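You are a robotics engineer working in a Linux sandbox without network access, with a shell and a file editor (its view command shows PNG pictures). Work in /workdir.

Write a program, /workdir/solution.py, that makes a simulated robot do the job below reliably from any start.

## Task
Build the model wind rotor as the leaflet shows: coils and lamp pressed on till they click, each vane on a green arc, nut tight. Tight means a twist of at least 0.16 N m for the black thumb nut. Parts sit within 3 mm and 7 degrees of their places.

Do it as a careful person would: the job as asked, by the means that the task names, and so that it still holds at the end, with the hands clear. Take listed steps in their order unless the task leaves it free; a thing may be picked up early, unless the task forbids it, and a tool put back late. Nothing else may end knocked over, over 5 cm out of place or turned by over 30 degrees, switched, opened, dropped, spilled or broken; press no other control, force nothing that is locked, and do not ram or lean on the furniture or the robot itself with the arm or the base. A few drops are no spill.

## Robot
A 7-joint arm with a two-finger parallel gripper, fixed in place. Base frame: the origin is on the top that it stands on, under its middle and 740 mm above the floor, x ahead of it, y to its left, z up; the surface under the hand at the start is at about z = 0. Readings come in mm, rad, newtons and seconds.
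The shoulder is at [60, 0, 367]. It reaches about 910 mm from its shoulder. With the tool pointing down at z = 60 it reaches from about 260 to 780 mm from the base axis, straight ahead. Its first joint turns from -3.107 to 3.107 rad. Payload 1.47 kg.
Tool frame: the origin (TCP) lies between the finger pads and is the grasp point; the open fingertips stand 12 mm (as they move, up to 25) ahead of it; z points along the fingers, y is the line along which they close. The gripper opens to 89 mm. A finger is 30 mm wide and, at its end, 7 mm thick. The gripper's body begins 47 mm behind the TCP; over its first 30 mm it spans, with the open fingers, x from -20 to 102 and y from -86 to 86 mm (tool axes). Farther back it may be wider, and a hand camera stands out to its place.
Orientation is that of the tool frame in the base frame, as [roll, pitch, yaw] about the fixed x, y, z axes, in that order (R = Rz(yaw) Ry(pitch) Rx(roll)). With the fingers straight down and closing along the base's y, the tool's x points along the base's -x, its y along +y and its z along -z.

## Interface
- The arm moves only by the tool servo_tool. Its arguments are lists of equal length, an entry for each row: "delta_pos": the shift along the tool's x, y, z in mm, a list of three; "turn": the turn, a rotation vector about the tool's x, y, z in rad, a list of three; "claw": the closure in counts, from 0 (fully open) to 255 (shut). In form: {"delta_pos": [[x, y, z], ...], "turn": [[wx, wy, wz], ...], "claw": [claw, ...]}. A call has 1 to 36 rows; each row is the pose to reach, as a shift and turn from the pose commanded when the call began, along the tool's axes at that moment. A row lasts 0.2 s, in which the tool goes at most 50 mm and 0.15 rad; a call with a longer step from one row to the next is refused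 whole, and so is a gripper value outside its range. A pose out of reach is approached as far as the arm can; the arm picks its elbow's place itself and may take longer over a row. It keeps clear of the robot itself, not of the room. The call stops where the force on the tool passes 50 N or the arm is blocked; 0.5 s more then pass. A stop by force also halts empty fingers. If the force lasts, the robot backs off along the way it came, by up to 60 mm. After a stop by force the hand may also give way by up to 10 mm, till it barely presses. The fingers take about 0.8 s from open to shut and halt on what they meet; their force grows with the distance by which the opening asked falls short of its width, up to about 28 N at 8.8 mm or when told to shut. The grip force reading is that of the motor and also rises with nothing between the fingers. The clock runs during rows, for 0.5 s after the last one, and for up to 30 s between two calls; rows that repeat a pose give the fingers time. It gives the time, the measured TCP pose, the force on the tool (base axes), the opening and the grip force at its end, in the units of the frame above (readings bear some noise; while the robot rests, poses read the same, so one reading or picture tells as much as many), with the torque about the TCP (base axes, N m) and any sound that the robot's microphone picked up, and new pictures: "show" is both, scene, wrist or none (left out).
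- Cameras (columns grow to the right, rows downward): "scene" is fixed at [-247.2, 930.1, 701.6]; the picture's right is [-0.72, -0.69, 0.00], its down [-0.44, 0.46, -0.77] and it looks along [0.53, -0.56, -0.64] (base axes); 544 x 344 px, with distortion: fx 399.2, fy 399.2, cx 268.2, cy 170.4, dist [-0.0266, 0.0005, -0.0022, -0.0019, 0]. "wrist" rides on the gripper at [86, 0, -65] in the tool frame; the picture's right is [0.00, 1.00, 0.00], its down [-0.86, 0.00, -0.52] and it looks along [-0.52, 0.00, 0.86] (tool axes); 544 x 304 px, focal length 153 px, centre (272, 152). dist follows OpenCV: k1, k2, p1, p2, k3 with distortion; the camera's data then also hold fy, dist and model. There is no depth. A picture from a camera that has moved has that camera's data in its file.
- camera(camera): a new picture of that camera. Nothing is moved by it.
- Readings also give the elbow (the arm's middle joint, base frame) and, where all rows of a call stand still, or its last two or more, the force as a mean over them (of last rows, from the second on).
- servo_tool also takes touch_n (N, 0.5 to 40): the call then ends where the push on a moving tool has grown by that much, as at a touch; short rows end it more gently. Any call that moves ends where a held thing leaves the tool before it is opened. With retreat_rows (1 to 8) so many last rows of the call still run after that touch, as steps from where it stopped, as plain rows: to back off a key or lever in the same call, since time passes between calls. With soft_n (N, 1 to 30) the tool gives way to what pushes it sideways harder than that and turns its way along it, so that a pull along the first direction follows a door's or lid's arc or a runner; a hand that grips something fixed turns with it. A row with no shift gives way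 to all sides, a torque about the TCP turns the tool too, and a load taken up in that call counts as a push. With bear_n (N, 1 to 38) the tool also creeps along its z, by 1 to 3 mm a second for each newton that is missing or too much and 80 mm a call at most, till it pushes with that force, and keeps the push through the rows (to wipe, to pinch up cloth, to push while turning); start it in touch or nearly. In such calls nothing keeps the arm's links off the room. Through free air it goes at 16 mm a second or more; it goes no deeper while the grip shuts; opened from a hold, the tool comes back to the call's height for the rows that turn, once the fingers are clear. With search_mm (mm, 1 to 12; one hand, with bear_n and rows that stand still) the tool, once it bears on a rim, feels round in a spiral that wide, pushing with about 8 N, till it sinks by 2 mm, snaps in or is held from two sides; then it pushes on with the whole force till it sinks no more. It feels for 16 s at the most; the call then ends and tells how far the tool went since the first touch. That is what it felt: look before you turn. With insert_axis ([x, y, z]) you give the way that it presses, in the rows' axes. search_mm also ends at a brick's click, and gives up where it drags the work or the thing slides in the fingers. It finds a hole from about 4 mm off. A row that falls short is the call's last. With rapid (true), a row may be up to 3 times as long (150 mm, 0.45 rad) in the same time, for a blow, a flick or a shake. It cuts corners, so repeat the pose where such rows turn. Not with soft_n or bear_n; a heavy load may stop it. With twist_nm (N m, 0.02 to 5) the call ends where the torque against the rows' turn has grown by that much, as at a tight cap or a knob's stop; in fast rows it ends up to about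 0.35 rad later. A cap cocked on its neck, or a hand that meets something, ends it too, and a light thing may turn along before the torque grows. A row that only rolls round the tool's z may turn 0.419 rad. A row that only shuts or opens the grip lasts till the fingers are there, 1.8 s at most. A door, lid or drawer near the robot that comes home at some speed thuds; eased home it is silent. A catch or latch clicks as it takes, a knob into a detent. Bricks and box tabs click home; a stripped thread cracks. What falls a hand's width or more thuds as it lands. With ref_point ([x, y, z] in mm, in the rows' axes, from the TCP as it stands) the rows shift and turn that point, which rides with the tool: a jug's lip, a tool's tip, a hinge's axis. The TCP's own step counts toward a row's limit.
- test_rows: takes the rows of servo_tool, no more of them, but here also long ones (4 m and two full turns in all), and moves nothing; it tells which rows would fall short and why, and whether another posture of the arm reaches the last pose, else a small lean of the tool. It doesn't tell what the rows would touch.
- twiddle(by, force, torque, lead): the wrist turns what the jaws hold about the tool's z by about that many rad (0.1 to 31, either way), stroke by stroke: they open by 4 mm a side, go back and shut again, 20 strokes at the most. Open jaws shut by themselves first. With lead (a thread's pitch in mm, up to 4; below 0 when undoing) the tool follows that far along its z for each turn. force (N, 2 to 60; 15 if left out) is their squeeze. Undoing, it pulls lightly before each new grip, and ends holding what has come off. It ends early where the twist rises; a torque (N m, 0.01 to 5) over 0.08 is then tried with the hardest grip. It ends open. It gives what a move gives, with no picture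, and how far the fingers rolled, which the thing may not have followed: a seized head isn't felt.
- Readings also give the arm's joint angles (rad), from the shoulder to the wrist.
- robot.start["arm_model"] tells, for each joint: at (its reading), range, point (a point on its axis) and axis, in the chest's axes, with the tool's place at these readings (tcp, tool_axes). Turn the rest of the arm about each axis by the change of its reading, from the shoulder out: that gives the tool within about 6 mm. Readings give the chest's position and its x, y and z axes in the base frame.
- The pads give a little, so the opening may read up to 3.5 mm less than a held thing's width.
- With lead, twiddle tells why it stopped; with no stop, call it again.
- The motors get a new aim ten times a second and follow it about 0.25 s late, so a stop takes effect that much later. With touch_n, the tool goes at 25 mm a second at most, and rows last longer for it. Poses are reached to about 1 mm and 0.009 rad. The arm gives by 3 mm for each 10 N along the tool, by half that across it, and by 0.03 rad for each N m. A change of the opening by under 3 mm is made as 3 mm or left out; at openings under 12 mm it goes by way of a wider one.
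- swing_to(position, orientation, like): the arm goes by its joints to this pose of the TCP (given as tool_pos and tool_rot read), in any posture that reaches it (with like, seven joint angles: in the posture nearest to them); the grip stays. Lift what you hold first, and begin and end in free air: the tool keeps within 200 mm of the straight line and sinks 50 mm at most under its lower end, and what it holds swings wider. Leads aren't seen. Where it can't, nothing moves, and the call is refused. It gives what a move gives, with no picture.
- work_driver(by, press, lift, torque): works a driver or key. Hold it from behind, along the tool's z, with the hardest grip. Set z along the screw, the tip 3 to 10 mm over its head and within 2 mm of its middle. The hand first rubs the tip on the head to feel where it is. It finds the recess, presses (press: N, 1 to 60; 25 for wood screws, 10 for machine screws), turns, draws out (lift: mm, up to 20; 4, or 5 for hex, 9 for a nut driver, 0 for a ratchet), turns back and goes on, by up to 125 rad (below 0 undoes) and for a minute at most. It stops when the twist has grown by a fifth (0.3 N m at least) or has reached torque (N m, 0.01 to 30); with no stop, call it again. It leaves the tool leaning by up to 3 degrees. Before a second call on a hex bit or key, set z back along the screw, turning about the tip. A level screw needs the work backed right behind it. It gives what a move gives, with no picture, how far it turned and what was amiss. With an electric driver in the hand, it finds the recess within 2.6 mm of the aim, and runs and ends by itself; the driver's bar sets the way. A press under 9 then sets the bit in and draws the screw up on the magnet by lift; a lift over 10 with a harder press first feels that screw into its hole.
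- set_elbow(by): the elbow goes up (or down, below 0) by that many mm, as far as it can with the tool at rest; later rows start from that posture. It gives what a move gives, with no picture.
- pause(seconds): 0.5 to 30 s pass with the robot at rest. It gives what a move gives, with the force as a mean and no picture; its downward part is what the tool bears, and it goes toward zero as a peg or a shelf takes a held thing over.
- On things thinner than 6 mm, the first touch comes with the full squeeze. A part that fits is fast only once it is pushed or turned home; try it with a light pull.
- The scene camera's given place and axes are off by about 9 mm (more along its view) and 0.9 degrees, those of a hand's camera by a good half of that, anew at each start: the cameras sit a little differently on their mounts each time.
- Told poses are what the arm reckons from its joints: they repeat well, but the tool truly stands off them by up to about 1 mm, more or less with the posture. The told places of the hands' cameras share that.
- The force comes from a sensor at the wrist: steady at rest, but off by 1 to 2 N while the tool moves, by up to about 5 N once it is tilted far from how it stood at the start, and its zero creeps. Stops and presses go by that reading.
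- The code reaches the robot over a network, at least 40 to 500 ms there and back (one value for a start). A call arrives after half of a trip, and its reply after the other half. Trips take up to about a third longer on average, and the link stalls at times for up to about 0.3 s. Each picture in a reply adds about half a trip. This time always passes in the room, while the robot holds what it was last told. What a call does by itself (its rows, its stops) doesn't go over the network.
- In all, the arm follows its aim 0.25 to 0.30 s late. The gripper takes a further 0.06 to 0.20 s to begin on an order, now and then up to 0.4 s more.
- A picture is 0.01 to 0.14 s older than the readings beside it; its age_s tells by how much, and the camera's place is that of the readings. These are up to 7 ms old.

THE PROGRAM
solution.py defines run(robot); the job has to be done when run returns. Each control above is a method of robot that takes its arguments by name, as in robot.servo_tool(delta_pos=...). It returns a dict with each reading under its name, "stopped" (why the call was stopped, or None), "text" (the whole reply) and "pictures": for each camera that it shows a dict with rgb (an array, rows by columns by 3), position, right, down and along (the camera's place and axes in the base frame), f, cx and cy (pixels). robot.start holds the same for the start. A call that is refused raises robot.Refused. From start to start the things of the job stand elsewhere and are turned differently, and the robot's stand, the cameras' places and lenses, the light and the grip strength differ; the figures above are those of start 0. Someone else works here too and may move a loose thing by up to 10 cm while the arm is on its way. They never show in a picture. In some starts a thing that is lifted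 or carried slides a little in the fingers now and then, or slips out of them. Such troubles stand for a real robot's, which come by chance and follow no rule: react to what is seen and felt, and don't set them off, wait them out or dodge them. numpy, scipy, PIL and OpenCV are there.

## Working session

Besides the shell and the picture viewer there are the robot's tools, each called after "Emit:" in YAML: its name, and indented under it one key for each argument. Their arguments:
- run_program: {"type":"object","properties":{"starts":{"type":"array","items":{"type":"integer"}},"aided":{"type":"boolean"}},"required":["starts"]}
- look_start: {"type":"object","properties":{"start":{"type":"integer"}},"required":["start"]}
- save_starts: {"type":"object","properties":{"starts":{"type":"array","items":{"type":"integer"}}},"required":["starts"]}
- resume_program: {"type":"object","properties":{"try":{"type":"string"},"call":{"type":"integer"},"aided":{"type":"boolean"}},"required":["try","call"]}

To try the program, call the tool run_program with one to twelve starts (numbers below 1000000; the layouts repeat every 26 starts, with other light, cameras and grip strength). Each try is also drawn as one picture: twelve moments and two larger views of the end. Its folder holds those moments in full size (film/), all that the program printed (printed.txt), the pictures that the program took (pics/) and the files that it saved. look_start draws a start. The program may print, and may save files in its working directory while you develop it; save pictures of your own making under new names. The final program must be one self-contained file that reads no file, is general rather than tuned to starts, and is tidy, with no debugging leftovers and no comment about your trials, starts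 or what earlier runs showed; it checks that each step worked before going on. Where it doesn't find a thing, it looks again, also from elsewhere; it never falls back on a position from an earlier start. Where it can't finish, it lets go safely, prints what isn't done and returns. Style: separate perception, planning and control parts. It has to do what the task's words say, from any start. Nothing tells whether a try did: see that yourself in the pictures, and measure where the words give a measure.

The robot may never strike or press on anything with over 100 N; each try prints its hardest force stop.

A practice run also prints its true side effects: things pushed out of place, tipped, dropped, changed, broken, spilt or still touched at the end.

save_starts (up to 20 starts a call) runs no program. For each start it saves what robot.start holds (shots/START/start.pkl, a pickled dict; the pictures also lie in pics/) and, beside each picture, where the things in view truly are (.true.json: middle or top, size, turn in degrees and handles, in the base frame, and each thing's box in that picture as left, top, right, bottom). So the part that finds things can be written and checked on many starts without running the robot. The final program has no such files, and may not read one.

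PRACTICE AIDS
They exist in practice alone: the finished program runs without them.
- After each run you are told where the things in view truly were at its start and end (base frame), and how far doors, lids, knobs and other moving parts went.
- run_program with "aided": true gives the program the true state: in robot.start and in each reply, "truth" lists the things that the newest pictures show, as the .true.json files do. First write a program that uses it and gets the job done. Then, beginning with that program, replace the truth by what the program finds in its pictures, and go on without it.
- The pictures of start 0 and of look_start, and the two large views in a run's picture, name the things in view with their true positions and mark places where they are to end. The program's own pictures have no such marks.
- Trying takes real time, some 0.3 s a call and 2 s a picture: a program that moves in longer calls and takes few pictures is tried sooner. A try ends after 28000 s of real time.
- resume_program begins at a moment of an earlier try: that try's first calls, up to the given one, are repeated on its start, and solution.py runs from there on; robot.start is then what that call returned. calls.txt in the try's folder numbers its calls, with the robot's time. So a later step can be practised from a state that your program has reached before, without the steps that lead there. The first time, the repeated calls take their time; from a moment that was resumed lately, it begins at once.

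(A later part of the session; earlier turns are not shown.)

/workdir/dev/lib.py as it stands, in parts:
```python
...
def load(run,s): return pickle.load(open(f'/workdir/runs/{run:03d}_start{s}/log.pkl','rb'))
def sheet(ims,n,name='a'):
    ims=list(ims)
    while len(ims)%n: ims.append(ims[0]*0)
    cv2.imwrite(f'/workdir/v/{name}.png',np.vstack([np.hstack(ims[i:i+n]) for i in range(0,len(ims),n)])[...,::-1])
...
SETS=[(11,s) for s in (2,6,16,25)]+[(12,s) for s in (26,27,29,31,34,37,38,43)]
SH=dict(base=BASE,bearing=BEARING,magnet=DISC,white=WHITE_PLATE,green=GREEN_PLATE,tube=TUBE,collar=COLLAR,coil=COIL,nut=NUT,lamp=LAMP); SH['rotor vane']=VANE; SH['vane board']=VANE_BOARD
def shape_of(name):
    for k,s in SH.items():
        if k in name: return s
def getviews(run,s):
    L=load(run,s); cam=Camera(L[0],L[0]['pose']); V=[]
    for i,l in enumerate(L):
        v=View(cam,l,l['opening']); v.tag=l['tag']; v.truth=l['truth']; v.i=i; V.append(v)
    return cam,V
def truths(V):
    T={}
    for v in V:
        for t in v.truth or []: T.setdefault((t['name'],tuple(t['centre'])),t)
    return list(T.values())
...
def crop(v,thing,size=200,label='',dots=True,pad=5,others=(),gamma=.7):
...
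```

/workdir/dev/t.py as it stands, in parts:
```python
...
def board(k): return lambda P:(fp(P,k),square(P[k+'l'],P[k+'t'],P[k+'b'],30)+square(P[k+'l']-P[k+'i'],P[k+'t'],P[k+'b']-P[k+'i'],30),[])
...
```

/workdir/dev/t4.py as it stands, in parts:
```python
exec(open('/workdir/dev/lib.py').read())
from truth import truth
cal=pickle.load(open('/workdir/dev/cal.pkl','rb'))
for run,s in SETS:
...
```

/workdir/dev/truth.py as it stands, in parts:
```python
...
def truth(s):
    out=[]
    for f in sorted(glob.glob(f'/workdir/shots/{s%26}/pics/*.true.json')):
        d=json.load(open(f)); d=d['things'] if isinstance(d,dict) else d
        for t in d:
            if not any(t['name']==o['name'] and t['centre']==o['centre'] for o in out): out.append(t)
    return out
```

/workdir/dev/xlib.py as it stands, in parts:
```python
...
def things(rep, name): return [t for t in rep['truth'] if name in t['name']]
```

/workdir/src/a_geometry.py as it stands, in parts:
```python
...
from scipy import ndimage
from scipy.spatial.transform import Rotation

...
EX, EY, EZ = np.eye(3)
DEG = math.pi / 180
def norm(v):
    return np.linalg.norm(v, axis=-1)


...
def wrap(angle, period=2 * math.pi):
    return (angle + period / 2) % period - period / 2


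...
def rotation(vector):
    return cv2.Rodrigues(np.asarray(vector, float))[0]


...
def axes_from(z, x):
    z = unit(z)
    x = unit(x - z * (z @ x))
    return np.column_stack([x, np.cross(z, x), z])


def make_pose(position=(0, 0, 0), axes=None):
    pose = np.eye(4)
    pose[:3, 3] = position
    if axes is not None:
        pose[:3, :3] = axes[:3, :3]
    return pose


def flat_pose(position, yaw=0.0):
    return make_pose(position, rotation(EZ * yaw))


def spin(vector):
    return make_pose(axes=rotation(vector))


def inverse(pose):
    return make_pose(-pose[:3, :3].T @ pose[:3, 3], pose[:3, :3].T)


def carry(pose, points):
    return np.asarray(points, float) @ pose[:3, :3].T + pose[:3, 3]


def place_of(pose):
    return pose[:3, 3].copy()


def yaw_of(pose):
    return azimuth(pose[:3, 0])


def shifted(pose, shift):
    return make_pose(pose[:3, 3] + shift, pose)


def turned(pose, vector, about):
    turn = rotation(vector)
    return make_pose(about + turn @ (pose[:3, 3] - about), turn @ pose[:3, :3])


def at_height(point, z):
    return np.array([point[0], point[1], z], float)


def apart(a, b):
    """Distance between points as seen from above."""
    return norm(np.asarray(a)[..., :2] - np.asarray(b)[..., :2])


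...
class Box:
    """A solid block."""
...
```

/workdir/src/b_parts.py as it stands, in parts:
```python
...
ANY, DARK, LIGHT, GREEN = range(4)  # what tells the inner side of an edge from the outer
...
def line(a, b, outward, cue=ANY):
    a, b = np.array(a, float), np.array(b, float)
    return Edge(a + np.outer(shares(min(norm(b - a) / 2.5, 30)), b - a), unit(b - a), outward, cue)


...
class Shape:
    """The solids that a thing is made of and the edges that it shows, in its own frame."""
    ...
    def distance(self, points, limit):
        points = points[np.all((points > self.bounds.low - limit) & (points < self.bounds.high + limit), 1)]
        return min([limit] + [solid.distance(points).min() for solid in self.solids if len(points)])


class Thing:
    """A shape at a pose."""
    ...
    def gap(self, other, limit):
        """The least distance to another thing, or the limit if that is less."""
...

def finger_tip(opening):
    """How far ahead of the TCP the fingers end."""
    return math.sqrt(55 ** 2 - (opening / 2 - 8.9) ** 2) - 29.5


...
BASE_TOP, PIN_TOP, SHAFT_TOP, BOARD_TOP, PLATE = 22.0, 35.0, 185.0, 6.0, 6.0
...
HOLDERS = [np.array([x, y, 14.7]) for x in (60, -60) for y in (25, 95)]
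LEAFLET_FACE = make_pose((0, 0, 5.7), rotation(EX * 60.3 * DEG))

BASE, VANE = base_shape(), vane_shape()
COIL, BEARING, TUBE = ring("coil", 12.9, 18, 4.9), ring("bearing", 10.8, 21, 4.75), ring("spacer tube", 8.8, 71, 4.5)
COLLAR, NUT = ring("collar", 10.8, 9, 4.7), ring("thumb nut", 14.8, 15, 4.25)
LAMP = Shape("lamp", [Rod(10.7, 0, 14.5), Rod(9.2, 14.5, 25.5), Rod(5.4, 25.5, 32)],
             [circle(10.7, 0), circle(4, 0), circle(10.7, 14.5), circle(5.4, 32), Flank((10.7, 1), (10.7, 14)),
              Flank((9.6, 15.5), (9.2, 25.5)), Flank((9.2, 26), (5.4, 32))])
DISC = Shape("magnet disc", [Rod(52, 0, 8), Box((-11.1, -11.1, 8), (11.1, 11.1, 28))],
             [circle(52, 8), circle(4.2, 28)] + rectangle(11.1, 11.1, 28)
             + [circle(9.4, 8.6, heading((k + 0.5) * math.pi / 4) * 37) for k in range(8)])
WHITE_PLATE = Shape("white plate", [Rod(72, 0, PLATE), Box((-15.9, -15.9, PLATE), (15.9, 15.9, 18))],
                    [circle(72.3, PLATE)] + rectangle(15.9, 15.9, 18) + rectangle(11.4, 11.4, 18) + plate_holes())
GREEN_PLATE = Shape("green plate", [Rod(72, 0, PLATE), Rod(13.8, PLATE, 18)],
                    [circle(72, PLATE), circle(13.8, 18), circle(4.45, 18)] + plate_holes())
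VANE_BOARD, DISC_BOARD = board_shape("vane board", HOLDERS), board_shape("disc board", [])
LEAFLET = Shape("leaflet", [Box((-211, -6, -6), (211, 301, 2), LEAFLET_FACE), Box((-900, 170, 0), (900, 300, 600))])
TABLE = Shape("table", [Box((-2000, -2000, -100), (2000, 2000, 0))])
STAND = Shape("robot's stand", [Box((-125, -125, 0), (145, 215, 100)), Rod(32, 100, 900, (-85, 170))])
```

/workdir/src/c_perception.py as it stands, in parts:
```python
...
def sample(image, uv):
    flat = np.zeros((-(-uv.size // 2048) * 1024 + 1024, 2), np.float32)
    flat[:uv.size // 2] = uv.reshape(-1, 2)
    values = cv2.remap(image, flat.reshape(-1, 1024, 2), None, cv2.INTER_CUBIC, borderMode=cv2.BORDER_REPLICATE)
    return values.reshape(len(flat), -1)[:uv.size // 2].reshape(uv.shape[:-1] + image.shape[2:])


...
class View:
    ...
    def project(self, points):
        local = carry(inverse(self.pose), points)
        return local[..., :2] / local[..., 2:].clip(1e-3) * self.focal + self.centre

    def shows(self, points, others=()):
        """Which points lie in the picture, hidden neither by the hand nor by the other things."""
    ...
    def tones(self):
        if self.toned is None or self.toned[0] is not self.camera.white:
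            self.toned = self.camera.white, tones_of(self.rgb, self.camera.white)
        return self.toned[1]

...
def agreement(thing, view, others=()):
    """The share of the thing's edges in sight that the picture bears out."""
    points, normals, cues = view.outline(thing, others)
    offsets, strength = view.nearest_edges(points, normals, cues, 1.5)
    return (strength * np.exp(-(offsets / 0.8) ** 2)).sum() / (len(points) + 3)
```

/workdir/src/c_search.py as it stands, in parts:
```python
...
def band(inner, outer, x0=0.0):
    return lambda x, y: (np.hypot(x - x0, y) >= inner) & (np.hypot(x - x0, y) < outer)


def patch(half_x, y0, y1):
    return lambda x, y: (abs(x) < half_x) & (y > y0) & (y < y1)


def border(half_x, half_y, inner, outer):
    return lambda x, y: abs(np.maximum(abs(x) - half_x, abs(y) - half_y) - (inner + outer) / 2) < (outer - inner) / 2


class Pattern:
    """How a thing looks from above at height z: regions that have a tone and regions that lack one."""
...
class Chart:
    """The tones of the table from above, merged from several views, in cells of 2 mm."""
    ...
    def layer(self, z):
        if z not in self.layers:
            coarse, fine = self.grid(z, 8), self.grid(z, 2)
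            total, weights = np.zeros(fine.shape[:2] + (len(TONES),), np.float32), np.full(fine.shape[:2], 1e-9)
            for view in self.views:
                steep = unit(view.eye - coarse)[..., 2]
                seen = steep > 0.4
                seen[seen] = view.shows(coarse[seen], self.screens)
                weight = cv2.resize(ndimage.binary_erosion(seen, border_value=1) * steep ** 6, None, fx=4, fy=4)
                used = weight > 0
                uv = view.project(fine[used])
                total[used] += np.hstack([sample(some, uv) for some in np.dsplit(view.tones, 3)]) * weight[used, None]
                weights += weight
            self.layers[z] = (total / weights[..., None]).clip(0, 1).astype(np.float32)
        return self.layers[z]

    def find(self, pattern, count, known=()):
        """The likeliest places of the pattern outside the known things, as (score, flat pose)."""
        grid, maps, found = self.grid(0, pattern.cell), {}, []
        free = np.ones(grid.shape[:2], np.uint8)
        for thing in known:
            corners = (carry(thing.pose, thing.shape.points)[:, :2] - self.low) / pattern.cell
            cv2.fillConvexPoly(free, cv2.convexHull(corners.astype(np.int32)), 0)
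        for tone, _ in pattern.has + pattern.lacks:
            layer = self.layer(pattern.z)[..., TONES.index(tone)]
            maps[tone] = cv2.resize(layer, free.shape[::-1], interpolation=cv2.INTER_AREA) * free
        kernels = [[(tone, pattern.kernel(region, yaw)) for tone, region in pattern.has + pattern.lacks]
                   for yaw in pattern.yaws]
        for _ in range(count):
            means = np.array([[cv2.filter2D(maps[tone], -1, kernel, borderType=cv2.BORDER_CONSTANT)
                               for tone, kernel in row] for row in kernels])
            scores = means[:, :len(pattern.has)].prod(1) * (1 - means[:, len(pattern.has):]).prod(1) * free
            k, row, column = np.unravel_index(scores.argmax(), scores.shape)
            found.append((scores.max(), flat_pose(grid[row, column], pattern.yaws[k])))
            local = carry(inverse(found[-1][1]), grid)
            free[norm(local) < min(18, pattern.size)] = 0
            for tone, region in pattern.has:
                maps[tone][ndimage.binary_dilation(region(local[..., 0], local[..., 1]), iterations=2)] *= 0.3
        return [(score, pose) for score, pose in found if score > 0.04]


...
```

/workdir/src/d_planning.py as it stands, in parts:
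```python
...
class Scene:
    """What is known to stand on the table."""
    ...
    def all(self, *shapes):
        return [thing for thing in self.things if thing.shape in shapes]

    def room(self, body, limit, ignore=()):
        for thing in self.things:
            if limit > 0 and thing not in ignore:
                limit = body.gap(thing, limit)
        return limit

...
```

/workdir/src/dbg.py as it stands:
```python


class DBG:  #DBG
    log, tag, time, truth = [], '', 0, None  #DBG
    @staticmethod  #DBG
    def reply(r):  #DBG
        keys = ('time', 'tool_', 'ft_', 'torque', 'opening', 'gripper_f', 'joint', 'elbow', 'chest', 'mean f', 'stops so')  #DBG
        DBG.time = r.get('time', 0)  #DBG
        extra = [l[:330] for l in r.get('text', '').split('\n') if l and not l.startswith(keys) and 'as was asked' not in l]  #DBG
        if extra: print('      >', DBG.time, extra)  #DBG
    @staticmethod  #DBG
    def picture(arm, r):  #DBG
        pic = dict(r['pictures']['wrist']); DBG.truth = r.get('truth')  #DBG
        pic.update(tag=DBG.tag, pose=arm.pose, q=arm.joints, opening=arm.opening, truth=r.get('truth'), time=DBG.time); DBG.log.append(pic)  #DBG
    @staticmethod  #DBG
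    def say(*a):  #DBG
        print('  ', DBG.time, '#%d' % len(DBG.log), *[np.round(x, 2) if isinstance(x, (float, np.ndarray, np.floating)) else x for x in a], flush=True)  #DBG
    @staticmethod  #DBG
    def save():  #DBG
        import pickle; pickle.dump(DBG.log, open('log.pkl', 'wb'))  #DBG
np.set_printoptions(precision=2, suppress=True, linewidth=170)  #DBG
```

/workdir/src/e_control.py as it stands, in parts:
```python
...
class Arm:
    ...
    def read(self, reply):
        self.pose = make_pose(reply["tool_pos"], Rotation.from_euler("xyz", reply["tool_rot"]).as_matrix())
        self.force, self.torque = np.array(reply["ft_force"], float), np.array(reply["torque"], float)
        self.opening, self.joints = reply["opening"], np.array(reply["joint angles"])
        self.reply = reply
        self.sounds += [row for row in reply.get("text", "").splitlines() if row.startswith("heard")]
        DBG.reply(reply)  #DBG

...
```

View /workdir/v/a.png

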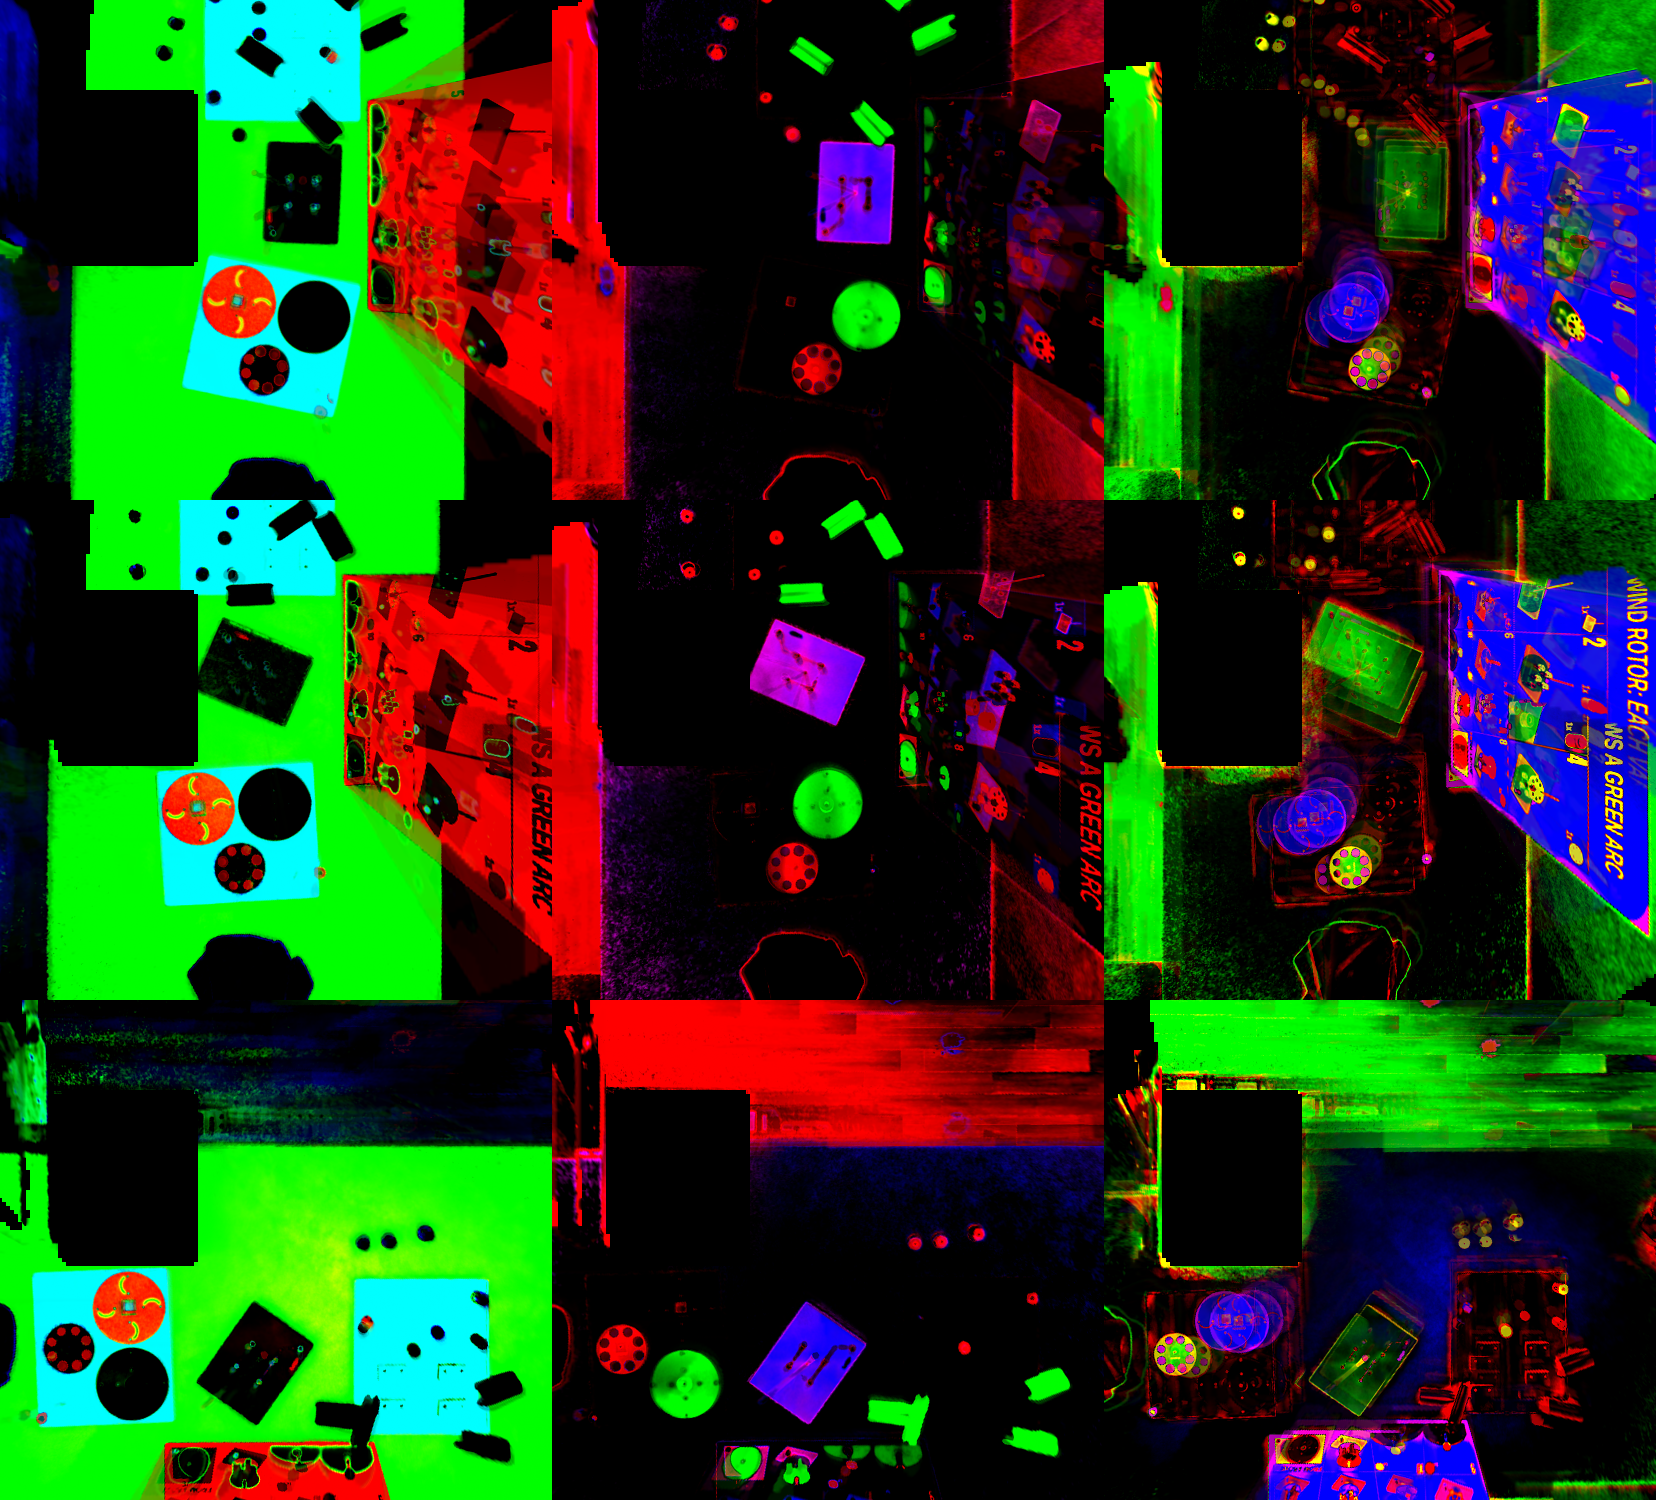

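```bash
cd /workdir && python3 - <<'E'
s=open('/workdir/src/c_search.py').read()
s=s.replace("* steep ** 6,","* steep ** (6 if z < 40 else 1),")
i=s.index("        for _ in range(count):"); 
s=s[:i]+'''        for turn in range(count):
            if turn == 0 or pattern.cell > 2:
                means = np.array([[cv2.filter2D(maps[tone], -1, kernel, borderType=cv2.BORDER_CONSTANT)
                                   for tone, kernel in row] for row in kernels])
                scores = means[:, :len(pattern.has)].prod(1) * (1 - means[:, len(pattern.has):]).prod(1)
            scores *= free
            k, row, column = np.unravel_index(scores.argmax(), scores.shape)
            found.append((scores.max(), flat_pose(grid[row, column], pattern.yaws[k])))
            local = carry(inverse(found[-1][1]), grid)
            free[norm(local) < 18] = 0
            tone, region = pattern.has[0]
            maps[tone][ndimage.binary_dilation(region(local[..., 0], local[..., 1]), iterations=2)] *= 0.3
        return [(score, pose) for score, pose in found if score > 0.04]


def round_pattern(z, inner, outer, *tones):
    around = band(outer + 3, outer * 1.2 + 7)
    return Pattern(z, outer * 1.2 + 7, 0, [(tone, band(inner, outer - 1)) for tone in tones] + [("ground", around)],
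                   [(tones[0], around)])


BOARD_PATTERN = Pattern(12, 235, math.pi, [("wood", border(135, 155, -18, -2))], [("wood", border(135, 155, 2, 18))])
LEAFLET_PATTERN = Pattern(12, 260, 2 * math.pi,
                          [("white", patch(200, 50, 150)), ("white", patch(211, 0, 14)), ("ground", patch(211, -24, -2)),
                           ("ground", lambda x, y: patch(245, 0, 24)(x, y) & (abs(x) > 215))], [])
LYING_LAMP = Pattern(21, 26, 2 * math.pi, [("yellow", band(0, 8, 7)), ("white", band(0, 8, -9))],
                     [("yellow", band(20, 26)), ("white", band(20, 26))])
LYING_VANE = Pattern(21, 62, math.pi, [("green", patch(42, -19, 19))] * 2, [("green", border(43, 21, 4, 12))])
LYING_RING = Pattern(12, 30, 0, [("ground", band(20, 30)), ("spot", band(0, 12))], [("wood", band(0, 9))])
LYING_TUBE = Pattern(12, 48, math.pi, [("spot", patch(34, -8, 8)), ("ground", border(36, 9, 4, 12))], [("ground", patch(34, -4, 4))])
DARK_RING, YELLOW_RING = round_pattern(21, 0, 13.5, "dark", "spot"), round_pattern(21, 0, 11, "yellow")
PATTERNS = {GREEN_PLATE: round_pattern(12, 0, 72, "green"), WHITE_PLATE: round_pattern(12, 20, 72, "white"),
            DISC: Pattern(12, 70, 0, [("dark", band(0, 26)), ("dark", band(45, 52)), ("ground", band(55, 68))], [("ground", band(0, 50))]),
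            BASE: Pattern(21, 150, math.pi, [("slate", border(100, 75, -30, -2)), ("ground", border(100, 75, 3, 18))], []),
            COLLAR: round_pattern(12, 4, 11, "red"), TUBE: round_pattern(75, 0, 9, "spot"),
            COIL: DARK_RING, NUT: DARK_RING, BEARING: YELLOW_RING, LAMP: YELLOW_RING,
            VANE_BOARD: BOARD_PATTERN, DISC_BOARD: BOARD_PATTERN, LEAFLET: LEAFLET_PATTERN}
LYING_PATTERNS = {VANE: LYING_VANE, LAMP: LYING_LAMP, COIL: LYING_RING, BEARING: LYING_RING, TUBE: LYING_TUBE}

# Turns about a shape's own axis that a pattern cannot tell apart.
QUARTER = np.arange(0, 90, 15) * DEG
LOOKALIKE_TURNS = {BASE: (0, math.pi), VANE_BOARD: (0, math.pi), VANE: np.arange(8) * math.pi / 4,
                   GREEN_PLATE: QUARTER, WHITE_PLATE: QUARTER, DISC: QUARTER}


def best_views(thing, views, screens, count=3):
    points = carry(thing.pose, thing.shape.points[::1 + len(thing.shape.points) // 30])
    points = points[points[:, 2] < 100]
    worth = [view.shows(points, screens).mean() ** 2 / norm(view.eye - points.mean(0)) ** 2 for view in views]
    return [views[k] for k in np.argsort(worth)[::-1][:count] if worth[k] >= 0.25 * max(worth)]


def credit(thing, views, others=()):
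    """How well the views bear the thing out, from 0 to 1."""
    score = np.mean([agreement(thing, view, others) for view in views])
    if thing.shape is VANE:
        points = carry(thing.pose, VANE.middle + (VANE.points[::5] - VANE.middle) * 0.85)
        green = [sample(view.tones[..., 0], view.project(points[view.shows(points, others)])) for view in views]
        score *= np.concatenate(green + [[0]]).clip(0, 1).mean() ** 2
    return score


def settle(shape, poses, views, give, others=(), reach=4):
    """Fits the shape from each of the poses and their lookalikes, and returns the best (credit, thing)."""
    trials = [Thing(shape, turned(pose, pose[:3, 2] * turn, carry(pose, shape.middle)))
              for pose in poses for turn in LOOKALIKE_TURNS.get(shape, [0])]
    for thing in trials:
        fit([thing], views, give, np.geomspace(reach, 2, 4), others)
    best = max(trials, key=lambda thing: credit(thing, views, others))
    fit([best], views, give, (2, 1.5), others)
    return credit(best, views, others), best


def search(chart, scene, shapes, lying=False):
    """Finds things of these shapes, which share a pattern, as far as they are there."""
    pattern = (LYING_PATTERNS if lying else PATTERNS)[shapes[0]]
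    known = [thing for thing in scene.things if thing.shape not in (TABLE, VANE_BOARD, DISC_BOARD)]
    spots = chart.find(pattern, len(shapes) + (4 if pattern.cell == 2 else 0), [] if pattern is BOARD_PATTERN else known)
    table = []
    for likeness, spot in spots:
        spot, row = shifted(spot, EZ * scene.floor(place_of(spot)) * (pattern is not BOARD_PATTERN)), {}
        for shape in set(shapes):
            poses = [spot]
            if lying:
                rest = make_pose(EZ * (shape.bounds.high - shape.middle)[1], axes_from(EX, EY)) @ make_pose(-shape.middle)
                poses = [spot @ spin(EZ * k * math.pi / 6) @ rest for k in range(6 if len(pattern.yaws) == 1 else 1)]
            views = best_views(Thing(shape, poses[0]), chart.views, chart.screens)
            score, thing = settle(shape, poses, views, FREE if lying else FLAT, chart.screens)
            row[shape] = score * likeness ** 0.5, thing
        table.append([row[shape] for shape in shapes])
    scores = np.array([[score for score, _ in row] for row in table]).reshape(-1, len(shapes))
    chosen = [table[i][j] for i, j in zip(*linear_sum_assignment(scores, maximize=True))]
    DBG.found = sorted(scores.max(1), reverse=True)  #DBG
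    return [thing for score, thing in chosen if score > 0.1]
'''
open('/workdir/src/c_search.py','w').write(s)
s=open('/workdir/src/a_geometry.py').read()
s=s.replace("from scipy.spatial","from scipy.optimize import linear_sum_assignment\nfrom scipy.spatial")
open('/workdir/src/a_geometry.py','w').write(s)
s=open('/workdir/src/b_parts.py').read()
s=s.replace('''LEAFLET = Shape("leaflet", [Box((-211, -6, -6), (211, 301, 2), LEAFLET_FACE), Box((-900, 170, 0), (900, 300, 600))])''','''LEAFLET = leaflet_shape()
WALL = Shape("wall", [Box((-900, 180, 0), (900, 600, 600))])''')
s=s.replace("LEAFLET_FACE = make_pose((0, 0, 5.7), rotation(EX * 60.3 * DEG))\n","")
s=s.replace('''def finger_tip''','''def leaflet_shape():
    """A card that leans back from its foot, toward y."""
    face = make_pose((0, 0, 5.7), rotation(EX * 60.3 * DEG))
    edges = [line(*carry(face, [(s * 211, 5, 0), (s * 211, 150, 0)]), s * EX, LIGHT) for s in (1, -1)]
    edges.append(line(*carry(face, [(-205, 0, 0), (205, 0, 0)]), -EY, LIGHT))
    return Shape("leaflet", [Box((-211, 0, -6), (211, 301, 0), face), Box((-211, 10, 0), (211, 150, 1))], edges)


def finger_tip''')
open('/workdir/src/b_parts.py','w').write(s)
s=open('/workdir/src/d_planning.py').read()
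s=s.replace('''    def room(self''','''    def floor(self, point):
        boards = self.all(VANE_BOARD, DISC_BOARD)
        return BOARD_TOP * any(b.shape.bounds.distance(carry(inverse(b.pose), at_height(point, 3))) < 0 for b in boards)

    def room(self''')
open('/workdir/src/d_planning.py','w').write(s)
E
cat >> src/c_search.py <<'E'


def take_white(views, chart):
    """Sets the camera's white by the white plate, which is the brightest big disc on a darker ground."""
    grid = chart.grid(12, 8)
    colours = np.zeros(grid.shape)
    nearest = np.full(grid.shape[:2], math.inf)
    for view in views:
        closer = (apart(grid, view.eye) < nearest) & view.shows(grid.reshape(-1, 3), chart.screens).reshape(nearest.shape)
        colours[closer], nearest[closer] = sample(view.rgb, view.project(grid[closer])), apart(grid[closer], view.eye)
    pattern, light = Pattern(12, 100, 0, [], []), colours.min(-1)
    inside, around = (pattern.kernel(region, 0) > 0 for region in (band(24, 66), band(78, 94)))
    score = ndimage.percentile_filter(light, 25, footprint=inside) - ndimage.percentile_filter(light, 75, footprint=around)
    plate = apart(grid, grid[np.unravel_index(score.argmax(), score.shape)]) < 62
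    views[0].camera.white = np.median(colours[plate], 0)


def take_stock(views, scene, wanted):
    """Adds to the scene what it lacks of the wanted shapes, as far as the views show it."""
    def lacking(*shapes):
        return [shape for shape in shapes for _ in range(wanted.count(shape) - len(scene.all(shape)))]

    if lacking(LEAFLET):
        chart = Chart(views, *WORKSPACE, scene.all(STAND))
        take_white(views, chart)
        for leaflet in search(chart, scene, [LEAFLET]):
            scene.things += [leaflet, Thing(WALL, leaflet.pose)]
        scene.things += [thing for shape in lacking(GREEN_PLATE, WHITE_PLATE, DISC) for thing in search(chart, scene, [shape])]
        fit(scene.all(GREEN_PLATE, WHITE_PLATE, DISC, LEAFLET), views, FLAT, (6, 5, 4, 3, 2), calibrate=True)
    chart = Chart(views, *WORKSPACE, scene.all(STAND, LEAFLET))
    for shapes, lying in SEARCH_ORDER:
        if lacking(*shapes):
            scene.things += search(chart, scene, lacking(*shapes), lying)
            DBG.stock.append((shapes[0].name[:3], [int(100 * x) for x in DBG.found]))  #DBG


WORKSPACE = (-400, -850), (950, 850)
SEARCH_ORDER = [((VANE_BOARD, DISC_BOARD), False), ((BASE,), False), ((GREEN_PLATE,), False), ((WHITE_PLATE,), False),
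                ((DISC,), False), ((VANE,), True), ((LAMP,), True), ((LAMP, BEARING), False), ((COIL, NUT), False),
                ((COLLAR,), False), ((TUBE,), False), ((COIL, BEARING), True), ((TUBE,), True)]
E
sed -i "s/    log, tag, time, truth = \[\], '', 0, None  #DBG/    log, tag, time, truth, stock = [], '', 0, None, []  #DBG/" src/dbg.py
cat > dev/t5.py <<'E'
exec(open('/workdir/dev/lib.py').read())
from truth import truth
from multiprocessing import Pool
W=[LEAFLET,VANE_BOARD,DISC_BOARD,BASE,GREEN_PLATE,WHITE_PLATE,DISC,LAMP,BEARING,NUT,COLLAR,TUBE]+[VANE,COIL]*4
cal=pickle.load(open('/workdir/dev/cal.pkl','rb'))
def one(a):
    run,s=a; cam,V=getviews(run,s); T=truth(s)+truths(V); t0=time.time(); DBG.stock=[]
    sc=Scene(); take_stock([v for v in V if v.tag in('sweep','start')],sc,W)
    o='%d %.0fs cal %.1f '%(s,time.time()-t0,norm((cam.error-cal[s])[:3]))+' '.join(n+str(f).replace(' ','') for n,f in DBG.stock)+'\n    '
    for t in sc.things[2:]:
        tt=[x for x in T if shape_of(x['name']) is t.shape]
        if tt:
            x=min(tt,key=lambda x:norm(t.middle-x['centre'])); d=norm(t.middle-x['centre']); per={BASE:360,VANE:180,VANE_BOARD:360,GREEN_PLATE:90,WHITE_PLATE:90,DISC:90}.get(t.shape,.01)
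            w=wrap(yaw_of(t.pose)/DEG-x['yaw'],per)
            if d>4.5 or abs(w)>4: o+=' %s %.0f/%.0f'%(t.shape.name,d,w)
        elif t.shape in(LEAFLET,VANE_BOARD,NUT): o+=' (%s %d,%d,%d)'%(t.shape.name[:6],*t.pose[:2,3],yaw_of(t.pose)/DEG)
    print(o,'MISSING' if len(sc.things)!=23 else '',flush=True)
    return s,(cam.white,[(t.shape.name,t.pose) for t in sc.things])
with Pool(2) as p: R=dict(p.map(one,SETS,1))
pickle.dump(R,open('/workdir/dev/stock.pkl','wb'))
E
export OMP_NUM_THREADS=1; time python3 dev/t5.py
```

```text
2 18s cal 5.7 van[49,43] bas[59] van[67,61,53,50] lam[40] lam[55,12,12,11,9] coi[58,36,32,31,26,11,9,5,4] col[35,7] spa[30,22,15,11,10]
     (leafle 487,-8,-89) green plate 6/0 white plate 6/0 magnet disc 6/1 (vane b 313,296,-90) vane 6/-0 lamp 5/-0 (thumb  233,129,0) 
6 18s cal 5.3 van[55,43] bas[45] van[80,79,76,71] lam[58,8,7] lam[56,24,12,12,8] coi[55,52,51,50,48,15,11,9,0] col[65,7,7] spa[52,20,19,12,8]
     (leafle 549,-139,-133) green plate 6/-0 white plate 6/1 magnet disc 6/45 (vane b 639,198,-134) base 8/-0 vane 8/0 vane 5/0 vane 6/-0 
16 18s cal 5.5 van[42,38] bas[60] van[86,79,77,69] lam[] lam[49,46,17,12,11,11] coi[78,72,63,54,46,7,6,5,4] col[74] spa[39,30,28,14,7]
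     (leafle 437,39,-89) green plate 6/0 white plate 6/0 magnet disc 6/-0 (vane b 263,343,-89) vane 5/1 vane 6/0 vane 6/-1 vane 6/-1 
25 18s cal 7.5 van[45,38] bas[63] van[64,56,51,43] lam[21] lam[44,22,15,14,8] coi[52,46,44,43,26,11,10,9,7] col[59,4] spa[31,22,22,21,16]
     (leafle 486,-37,-88) green plate 7/0 white plate 6/0 magnet disc 7/0 (vane b 310,197,-89) vane 5/0 vane 6/-0 coil 5/0 spacer tube 7/0 
26 17s cal 5.3 van[53,44] bas[63] van[74,70,66,48] lam[53,14] lam[42,33,15,7,6] coi[44,43,42,42,40,10,8,4,4] col[51,7,5] spa[35,20,17,10,9]
     (leafle 480,220,-90) green plate 6/-0 white plate 6/-0 magnet disc 6/-0 (vane b 309,594,-90) vane 8/0 vane 10/17 vane 6/1 (thumb  291,560,0) collar 6/0 
27 17s cal 8.3 van[50,44] bas[57] van[67,64,61,59] lam[60,6] lam[45,16,13,10,10] coi[48,44,43,41,41,19,19,15,11] col[46,3,3] spa[46,19,18,17,12]
     (leafle 492,77,-88) green plate 6/-0 white plate 6/-0 magnet disc 447/16 (vane b 311,347,-89) vane 7/0 vane 9/-0 vane 5/0 vane 5/-0 lamp 5/0 (thumb  436,230,0) 
31 18s cal 6.8 van[46,43] bas[56] van[69,63,60,60] lam[58] lam[49,12,10,7,7] coi[51,41,36,33,23,7,6,6,5] col[46] spa[35,16,15,14,11]
     (leafle 426,-34,-88) green plate 6/-0 white plate 6/-0 magnet disc 6/-0 (vane b 261,346,-89) vane 5/-3 vane 7/1 vane 6/0 vane 6/1 lamp 6/0 thumb nut 5/0 
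29 18s cal 6.7 van[46,46] bas[64] van[75,73,71,34] lam[33,10,4] lam[47,19,17,15,11] coi[54,51,41,34,27,10,9,9,7] col[49,6] spa[35,20,15,14,11]
     (leafle 487,38,-90) green plate 6/0 white plate 6/0 magnet disc 6/0 (vane b 316,343,-90) vane 6/-0 vane 5/-0 vane 8/-0 vane 5/0 (thumb  436,196,0) 
37 18s cal 6.7 van[43,43] bas[71] van[73,72,72,60] lam[69,25,18,16,16] lam[57,21,18,15,11] coi[46,45,45,40,34,16,15,13,10] col[55,5] spa[47,13,12,11,5]
     green plate 6/0 white plate 6/0 magnet disc 6/0 (vane b 501,53,-135) vane 6/0 vane 5/-2 vane 5/1 vane 7/1 lamp 5/-0 (thumb  496,61,0) MISSING
34 18s cal 7.9 van[48,44] bas[69] van[46,41,34,28] lam[37,13,11] lam[44,40,15,11,9] coi[50,45,42,41,34,11,10,10,7] col[46,7,6,6,4] spa[40,22,17,16,12]
     (leafle 298,-484,-178) green plate 9/1 white plate 7/1 magnet disc 9/-44 (vane b 591,-305,-179) base 6/1 vane 38/3 vane 21/2 vane 10/1 vane 37/13 lamp 9/-0 bearing 12/0 (thumb  580,-287,0) coil 12/0 coil 7/-0 coil 7/0 coil 10/-0 collar 11/0 spacer tube 9/-0 
43 18s cal 5.4 van[54,39] bas[71] van[70,62,54,50] lam[71,5] lam[49,17,12,10,8] coi[56,51,47,38,33,10,8,8,5] col[52,4] spa[41,21,20,15,12]
     (leafle 489,89,-89) green plate 6/-1 white plate 6/-1 magnet disc 6/-1 (vane b 311,396,-90) vane 6/-1 vane 5/0 vane 7/-1 vane 5/1 lamp 5/0 (thumb  229,89,0) 
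38 18s cal 6.7 van[53,40] bas[62] van[70,68,64,63] lam[57] lam[52,13,9,9,7] coi[49,48,46,42,39,9,6,5,5] col[52] spa[37,17,17,9,8]
     (leafle 489,121,-88) green plate 6/-0 white plate 6/-0 magnet disc 6/-0 (vane b 312,444,-90) base 1/179 vane 8/0 vane 6/-0 vane 6/0 (thumb  264,354,0) 
real	1m47.577s
user	3m16.414s
sys	0m14.313s
```

```bash
cd /workdir && python3 - <<'E'
s=open('/workdir/src/c_search.py').read()
i=s.index("def take_stock"); j=s.index("WORKSPACE = ")
s=s[:i]+'''def take_stock(views, scene, wanted):
    """Adds to the scene what it lacks of the wanted shapes, as far as the views show it."""
    chart = None
    for shapes, lying in SEARCH_ORDER:
        lacking = [shape for shape in shapes for _ in range(wanted.count(shape) - len(scene.all(shape)))]
        if lacking:
            if chart is None or chart.screens != scene.all(STAND, LEAFLET):
                chart = Chart(views, *WORKSPACE, scene.all(STAND, LEAFLET))
            scene.things += search(chart, scene, lacking, lying)
            DBG.stock.append((shapes[0].name[:3], [int(100 * x) for x in DBG.found]))  #DBG


'''+s[j:]
s=s.replace("SEARCH_ORDER = [((VANE_BOARD","SEARCH_ORDER = [((LEAFLET,), False), ((VANE_BOARD")
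s=s.replace('''def take_white(views, chart):''','''def take_white(views, screens):''').replace("    grid = chart.grid(12, 8)\n    colours","    grid = Chart(views, *WORKSPACE).grid(12, 8)\n    colours").replace("view.shows(grid.reshape(-1, 3), chart.screens)","view.shows(grid.reshape(-1, 3), screens)")
s=s.replace("(4 if pattern.cell == 2 else 0)","{2: 4, 4: 2, 8: 1}[pattern.cell] * (pattern is not LYING_VANE)")
open('/workdir/src/c_search.py','w').write(s)
s=open('/workdir/src/b_parts.py').read()
s=s.replace('''WALL = Shape("wall", [Box((-900, 180, 0), (900, 600, 600))])\n''','')
s=s.replace('''    return Shape("leaflet", [Box((-211, 0, -6), (211, 301, 0), face), Box((-211, 10, 0), (211, 150, 1))], edges)''','''    return Shape("leaflet", [Box((-211, 0, -6), (211, 301, 0), face)], edges)''')
s=s.replace('''TABLE = Shape''','''WALL = Shape("wall", [Box((-900, 180, 0), (900, 600, 600))])  # in the leaflet's frame\nTABLE = Shape''')
open('/workdir/src/b_parts.py','w').write(s)
s=open('/workdir/dev/t5.py').read()
s=s.replace("sc=Scene(); take_stock([v for v in V if v.tag in('sweep','start')],sc,W)","""sc=Scene(); sw=[v for v in V if v.tag in('sweep','start')]; take_white(sw,[sc.stand]); take_stock(sw,sc,W[:6])
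    fit(sc.all(GREEN_PLATE,WHITE_PLATE,BASE),sw,FLAT,(6,5,4,3,2),sc.all(STAND,LEAFLET),calibrate=True); e=cam.error.copy(); cam.error=cal[s].copy()
    sc=Scene(); DBG.stock=[]; take_stock(sw,sc,W); cam.error=e""").replace("!=23","!=22")
open('/workdir/dev/t5.py','w').write(s)
E
export OMP_NUM_THREADS=1; time python3 dev/t5.py
```

```text
2 28s cal 1.9 lea[48,8] van[60,59,11] bas[57,5] gre[52,7,6] whi[67,9,6] mag[37,6,4] van[69,65,53,52] lam[42] lam[55,12,12,11,8] coi[64,48,46,41,38,13,8,5,3] col[43] spa[29,22,16,11,10]
     (leafle 486,-11,-90) (vane b 315,293,-90) lamp 6/0 (thumb  228,129,0) 
6 28s cal 0.8 lea[47,10] van[72,70,13] bas[74,4] gre[68,18,17] whi[69,4,4] mag[65,9,9] van[82,80,77,76] lam[55,7,7] lam[58,24,18,11,9] coi[63,61,59,58,57,10,9,7,5] col[68,9,6,3] spa[60,18,15,12,9]
     (leafle 550,-140,-134) (vane b 644,197,-134) lamp 5/-0 
16 27s cal 3.2 lea[48,9] van[68,56,13] bas[60,14] gre[65,18,7] whi[78,10,9] mag[55,10,8] van[87,80,77,71] lam[] lam[53,49,15,14,13,10] coi[84,74,65,64,57,4,3,3,3] col[76,4] spa[43,31,28,18,12]
     (leafle 438,39,-89) (vane b 265,344,-89) 
25 27s cal 3.8 lea[12,11] van[69,64,16] bas[68,5] gre[64,19,13] whi[78,13,7] mag[54,9,9] van[73,64,56,54] lam[18] lam[52,24,15,14,10] coi[65,60,57,52,49,12,11,11,11] col[71] spa[27,24,21,16,12]
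     (leafle 489,-100,-89) (vane b 314,194,-89) spacer tube 869/-0 
26 29s cal 1.6 lea[60,0] van[67,57,13] bas[68,5] gre[52,18,12] whi[66,4,4] mag[60,7,7] van[76,71,70,66] lam[55,16] lam[39,34,13,8,5] coi[51,50,48,48,45,12,11,9,5] col[54,7,4] spa[42,20,16,14,9]
     (leafle 482,219,-91) (vane b 314,595,-89) (thumb  294,561,0) 
27 29s cal 1.2 lea[56,11] van[70,65,19] bas[62,11] gre[64,13,13] whi[76,14,6] mag[39,11,10] van[72,72,68,68] lam[65,9] lam[61,14,11,10,9] coi[60,60,56,55,54,10,7,7,6] col[62,4] spa[53,18,16,15,11]
     (leafle 493,75,-88) (vane b 315,345,-89) (thumb  437,228,0) 
31 28s cal 0.9 lea[49,12] van[58,57,12] bas[62,2] gre[47,12,7] whi[67,9,3] mag[41,6,4] van[69,64,64,60] lam[59] lam[52,12,9,8,7] coi[51,50,46,44,42,7,5,4,3] col[46] spa[39,15,15,10,9]
     (leafle 426,-36,-89) (vane b 264,345,-89) 
29 28s cal 0.7 lea[48,5] van[71,63,11] bas[69,2] gre[64,11,10] whi[77,16,4] mag[56,6,6] van[76,75,71,33] lam[61,8,6] lam[56,19,16,14,9] coi[70,69,56,45,34,13,8,8,7] col[66,4] spa[45,15,15,15,14]
     (leafle 487,41,-90) (vane b 314,346,-89) (thumb  436,199,0) 
34 28s cal 1.8 lea[49,3] van[77,66,19] bas[73,14] gre[64,19,13] whi[79,4,2] mag[62,10,9] van[73,51,49,47] lam[57,14,7] lam[54,27,19,12,12] coi[60,60,58,57,56,12,11,8,7] col[57,17,5] spa[45,27,21,14,14]
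     (leafle 289,-488,-179) (vane b 595,-315,-179) vane 14/-0 vane 18/3 vane 6/-2 vane 6/2 (thumb  576,-298,0) 
37 28s cal 0.6 lea[8,5] van[72,69,17] bas[74,6] gre[66,13,9] whi[78,4,3] mag[58,7,7] van[76,75,74,61] lam[75,24,17,16,15] lam[66,21,18,16,11] coi[63,58,58,58,52,15,14,13,9] col[65,5,4] spa[50,20,14,12,4]
     (vane b 502,56,-134) (thumb  496,60,0) MISSING
43 28s cal 1.4 lea[55,11] van[73,71,14] bas[73,11] gre[68,13,13] whi[75,11,4] mag[55,9,8] van[73,61,51,51] lam[73,8] lam[61,17,13,10,9] coi[65,62,61,59,54,12,8,6,5] col[68,3] spa[55,21,14,13,11]
     (leafle 489,89,-89) (vane b 315,396,-89) (thumb  229,88,0) 
38 28s cal 1.3 lea[55,11] van[66,58,17] bas[65,7] gre[58,10,7] whi[67,6,5] mag[44,8,8] van[72,70,67,67] lam[58] lam[56,12,11,10,9] coi[60,57,53,53,46,7,6,5,5] col[59,2] spa[41,16,11,9,6]
     (leafle 492,121,-89) (vane b 283,-204,-82) (thumb  264,356,0) 
real	2m48.463s
user	5m14.909s
sys	0m16.154s
```

```bash
cd /workdir && python3 - <<'E'
s=open('/workdir/src/c_search.py').read()
s=s.replace('''BOARD_PATTERN = Pattern(12, 235, math.pi, [("wood", border(135, 155, -18, -2))], [("wood", border(135, 155, 2, 18))])
''','')
s=s.replace('''def round_pattern''','''def board_pattern(bare):
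    return Pattern(12, 235, math.pi, [("wood", border(135, 155, -18, -2))] + [("wood", border(135, 155, -bare, -2))] * 2,
                   [("wood", border(135, 155, 2, 18))] * 2)


def round_pattern''')
s=s.replace("VANE_BOARD: BOARD_PATTERN, DISC_BOARD: BOARD_PATTERN","VANE_BOARD: board_pattern(135), DISC_BOARD: board_pattern(18)")
s=s.replace('''    known = [thing for thing in scene.things if thing.shape not in (TABLE, VANE_BOARD, DISC_BOARD)]
    spots = chart.find(pattern, len(shapes) + {2: 4, 4: 2, 8: 1}[pattern.cell] * (pattern is not LYING_VANE), [] if pattern is BOARD_PATTERN else known)
    table = []
    for likeness, spot in spots:
        spot, row = shifted(spot, EZ * scene.floor(place_of(spot)) * (pattern is not BOARD_PATTERN)), {}
''','''    boards = scene.all(VANE_BOARD, DISC_BOARD)
    known = [thing for thing in scene.things if thing is not scene.table and thing not in boards]
    spare = 0 if pattern is LYING_VANE else {2: 4, 4: 2, 8: 1}[pattern.cell]
    table = []
    for likeness, spot in chart.find(pattern, len(shapes) + spare, boards if shapes[0] in (VANE_BOARD, DISC_BOARD) else known):
        if pattern.cell < 8:
            spot = shifted(spot, EZ * scene.floor(place_of(spot)))
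            likeness /= 1 + (min([apart(board.middle, place_of(spot)) for board in boards] or [0]) / 450) ** 4
        row = {}
''')
s=s.replace('''            views = best_views(Thing''','''            elif shape is LEAFLET:
                poses = [spot @ make_pose(EX * x) for x in range(-75, 76, 15)]
            views = best_views(Thing''')
open('/workdir/src/c_search.py','w').write(s)
E
cat > dev/t6.py <<'E'
exec(open('/workdir/dev/lib.py').read())
cal=pickle.load(open('/workdir/dev/cal.pkl','rb')); R=pickle.load(open('/workdir/dev/stock.pkl','rb'))
N={s.name:s for s in list(SH.values())+[LEAFLET,DISC_BOARD,TABLE,STAND]}; ims=[]
for run,s in SETS:
    cam,V=getviews(run,s); cam.error=cal[s]; cam.white=R[s][0]; sc=Scene(); sc.things=[Thing(N[n],p) for n,p in R[s][1]]; o=str(s); T=truths(V)
    cl=[v for v in V if v.tag not in('sweep','start','low')]
    for t in sc.things:
        if t.shape in (COIL,NUT,BEARING,COLLAR,TUBE,LAMP,VANE):
            vs=[v for v in cl if shape_of(v.tag) is t.shape and apart(carry(v.tool,[45,0,60]),t.middle)<25]
            if not vs: continue
            ot=[x for x in sc.all(VANE,LAMP,COIL,LEAFLET) if x is not t and apart(x.middle,t.middle)<120]
            c,f=settle(t.shape,[t.pose],vs,LEVEL if t.upright else FREE,ot,8 if t.shape is VANE else 5); o+=' %s%.0f'%(t.shape.name[:3],100*c)
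            if t.shape in(COIL,NUT): o+='/%.0f'%(100*settle(NUT if t.shape is COIL else COIL,[t.pose],vs,FLAT,ot,5)[0])
            if t.upright: o+='z%.1f'%(f.pose[2,3]-t.pose[2,3])
            else:
                o+='d%.0f,g%.1f'%(min(norm(f.middle-x['centre']) for x in T),min(f.gap(x,9) for x in sc.things if x is not t))
                if t.shape is VANE and s in(2,25,34,43) or t.shape is LAMP and s in (2,25,34,16): ims+=[crop(v,f,200,'%d %.2f'%(s,c),others=ot) for v in (vs*2)[:2]]
            t.pose=f.pose
    print(o)
sheet(ims,8)
E
export OMP_NUM_THREADS=1; time python3 dev/t6.py
```

```text
2 van71d2,g-0.1 van57d1,g0.1 van56d2,g0.2 van57d3,g-0.0 lam47d3,g-1.8 bea68z-2.1 coi76/38z-3.2 coi76/36z-3.0 coi81/35z-1.9 coi78/35z-2.4 col73z-1.5 spa52z-8.6
6 van78d1,g0.2 van81d1,g-2.5 van0d12,g-9.4 van81d1,g0.5 lam50d7,g-2.9 bea82z0.1 thu70/34z0.2 coi85/35z-0.6 coi84/34z-0.8 coi83/39z-0.4 coi85/43z-1.0 col82z0.1 spa65z-1.6
16 van84d1,g0.7 van77d0,g-0.5 van83d0,g-0.3 van77d0,g0.4 lam49z0.7 bea76z-2.2 thu72/36z-1.9 coi80/36z-1.9 coi79/39z-1.9 coi76/41z-0.9 coi84/41z-1.8 col83z-0.0 spa70z-1.5
25 van79d1,g-0.0 van66d1,g-0.5 van77d1,g-1.3 van75d1,g-2.0 lam59d2,g-2.3 bea72z-4.4 thu66/41z-2.0 coi77/48z-1.4 coi85/42z-1.6 coi71/49z-2.1 coi81/42z-1.9 col78z0.8
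26 van73d1,g0.2 van76d1,g0.7 van86d0,g-0.4 van80d1,g-0.7 lam62d1,g1.2 bea74z-1.5 coi84/40z-2.5 coi79/34z-2.4 coi84/34z-3.0 coi84/35z-2.1 col81z-0.7 spa55z0.8
27 van77d0,g-0.5 van64d1,g-0.0 van78d0,g-0.4 van71d1,g0.5 lam66d1,g0.1 bea69z-3.0 coi81/43z-0.6 coi80/43z-1.8 coi76/42z-1.5 coi76/40z-2.0 col80z0.0 spa60z-4.6
29 van71d1,g-1.2 van74d1,g0.5 van80d1,g-0.5 van64d1,g0.0 lam57d3,g1.4 bea80z-3.2 coi77/37z-1.5 coi77/38z-1.9 coi81/43z-1.2 coi73/46z2.6 col80z-0.6 spa56z0.4
31 van71d2,g1.1 van75d1,g-0.0 van77d1,g-1.2 van59d2,g-1.6 lam53d2,g-2.2 bea71z-2.0 coi75/38z-2.5 coi80/40z-4.0 coi79/40z-3.0 coi48/29z-0.1 col78z-2.2 spa43z-8.9
34 van80d1,g0.8 van0d17,g3.3 van85d1,g-0.4 van70d1,g-0.2 lam62d0,g-1.3 bea69z-6.4 coi79/42z0.2 coi77/30z-0.2 coi79/42z-1.5 coi80/44z-0.4 col80z1.5 spa82z-1.6
37 van79d2,g1.3 van82d1,g-0.3 van78d2,g-0.1 van71d1,g-0.3 lam63d3,g-1.5 bea79z-0.7 coi80/49z-1.2 coi81/44z-0.6 coi85/38z-1.5 coi74/50z-2.8 col79z0.6 spa75z-0.9
38 van74d1,g1.1 van69d1,g0.4 van82d1,g0.5 van74d1,g0.3 lam55d1,g0.3 bea69z-0.9 coi72/39z-1.0 coi74/38z-0.8 coi77/43z-0.9 coi76/43z-0.2 col82z-0.6 spa48z-4.6
43 van82d1,g-0.2 van69d1,g-0.8 van72d1,g-0.6 van65d1,g-1.8 lam71d1,g-0.1 bea81z-0.4 coi87/41z-0.5 coi83/41z-0.7 coi87/41z-1.4 coi86/43z-0.6 col84z0.1 spa49z-6.5
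real	0m19.028s
user	0m18.658s
sys	0m0.241s
```

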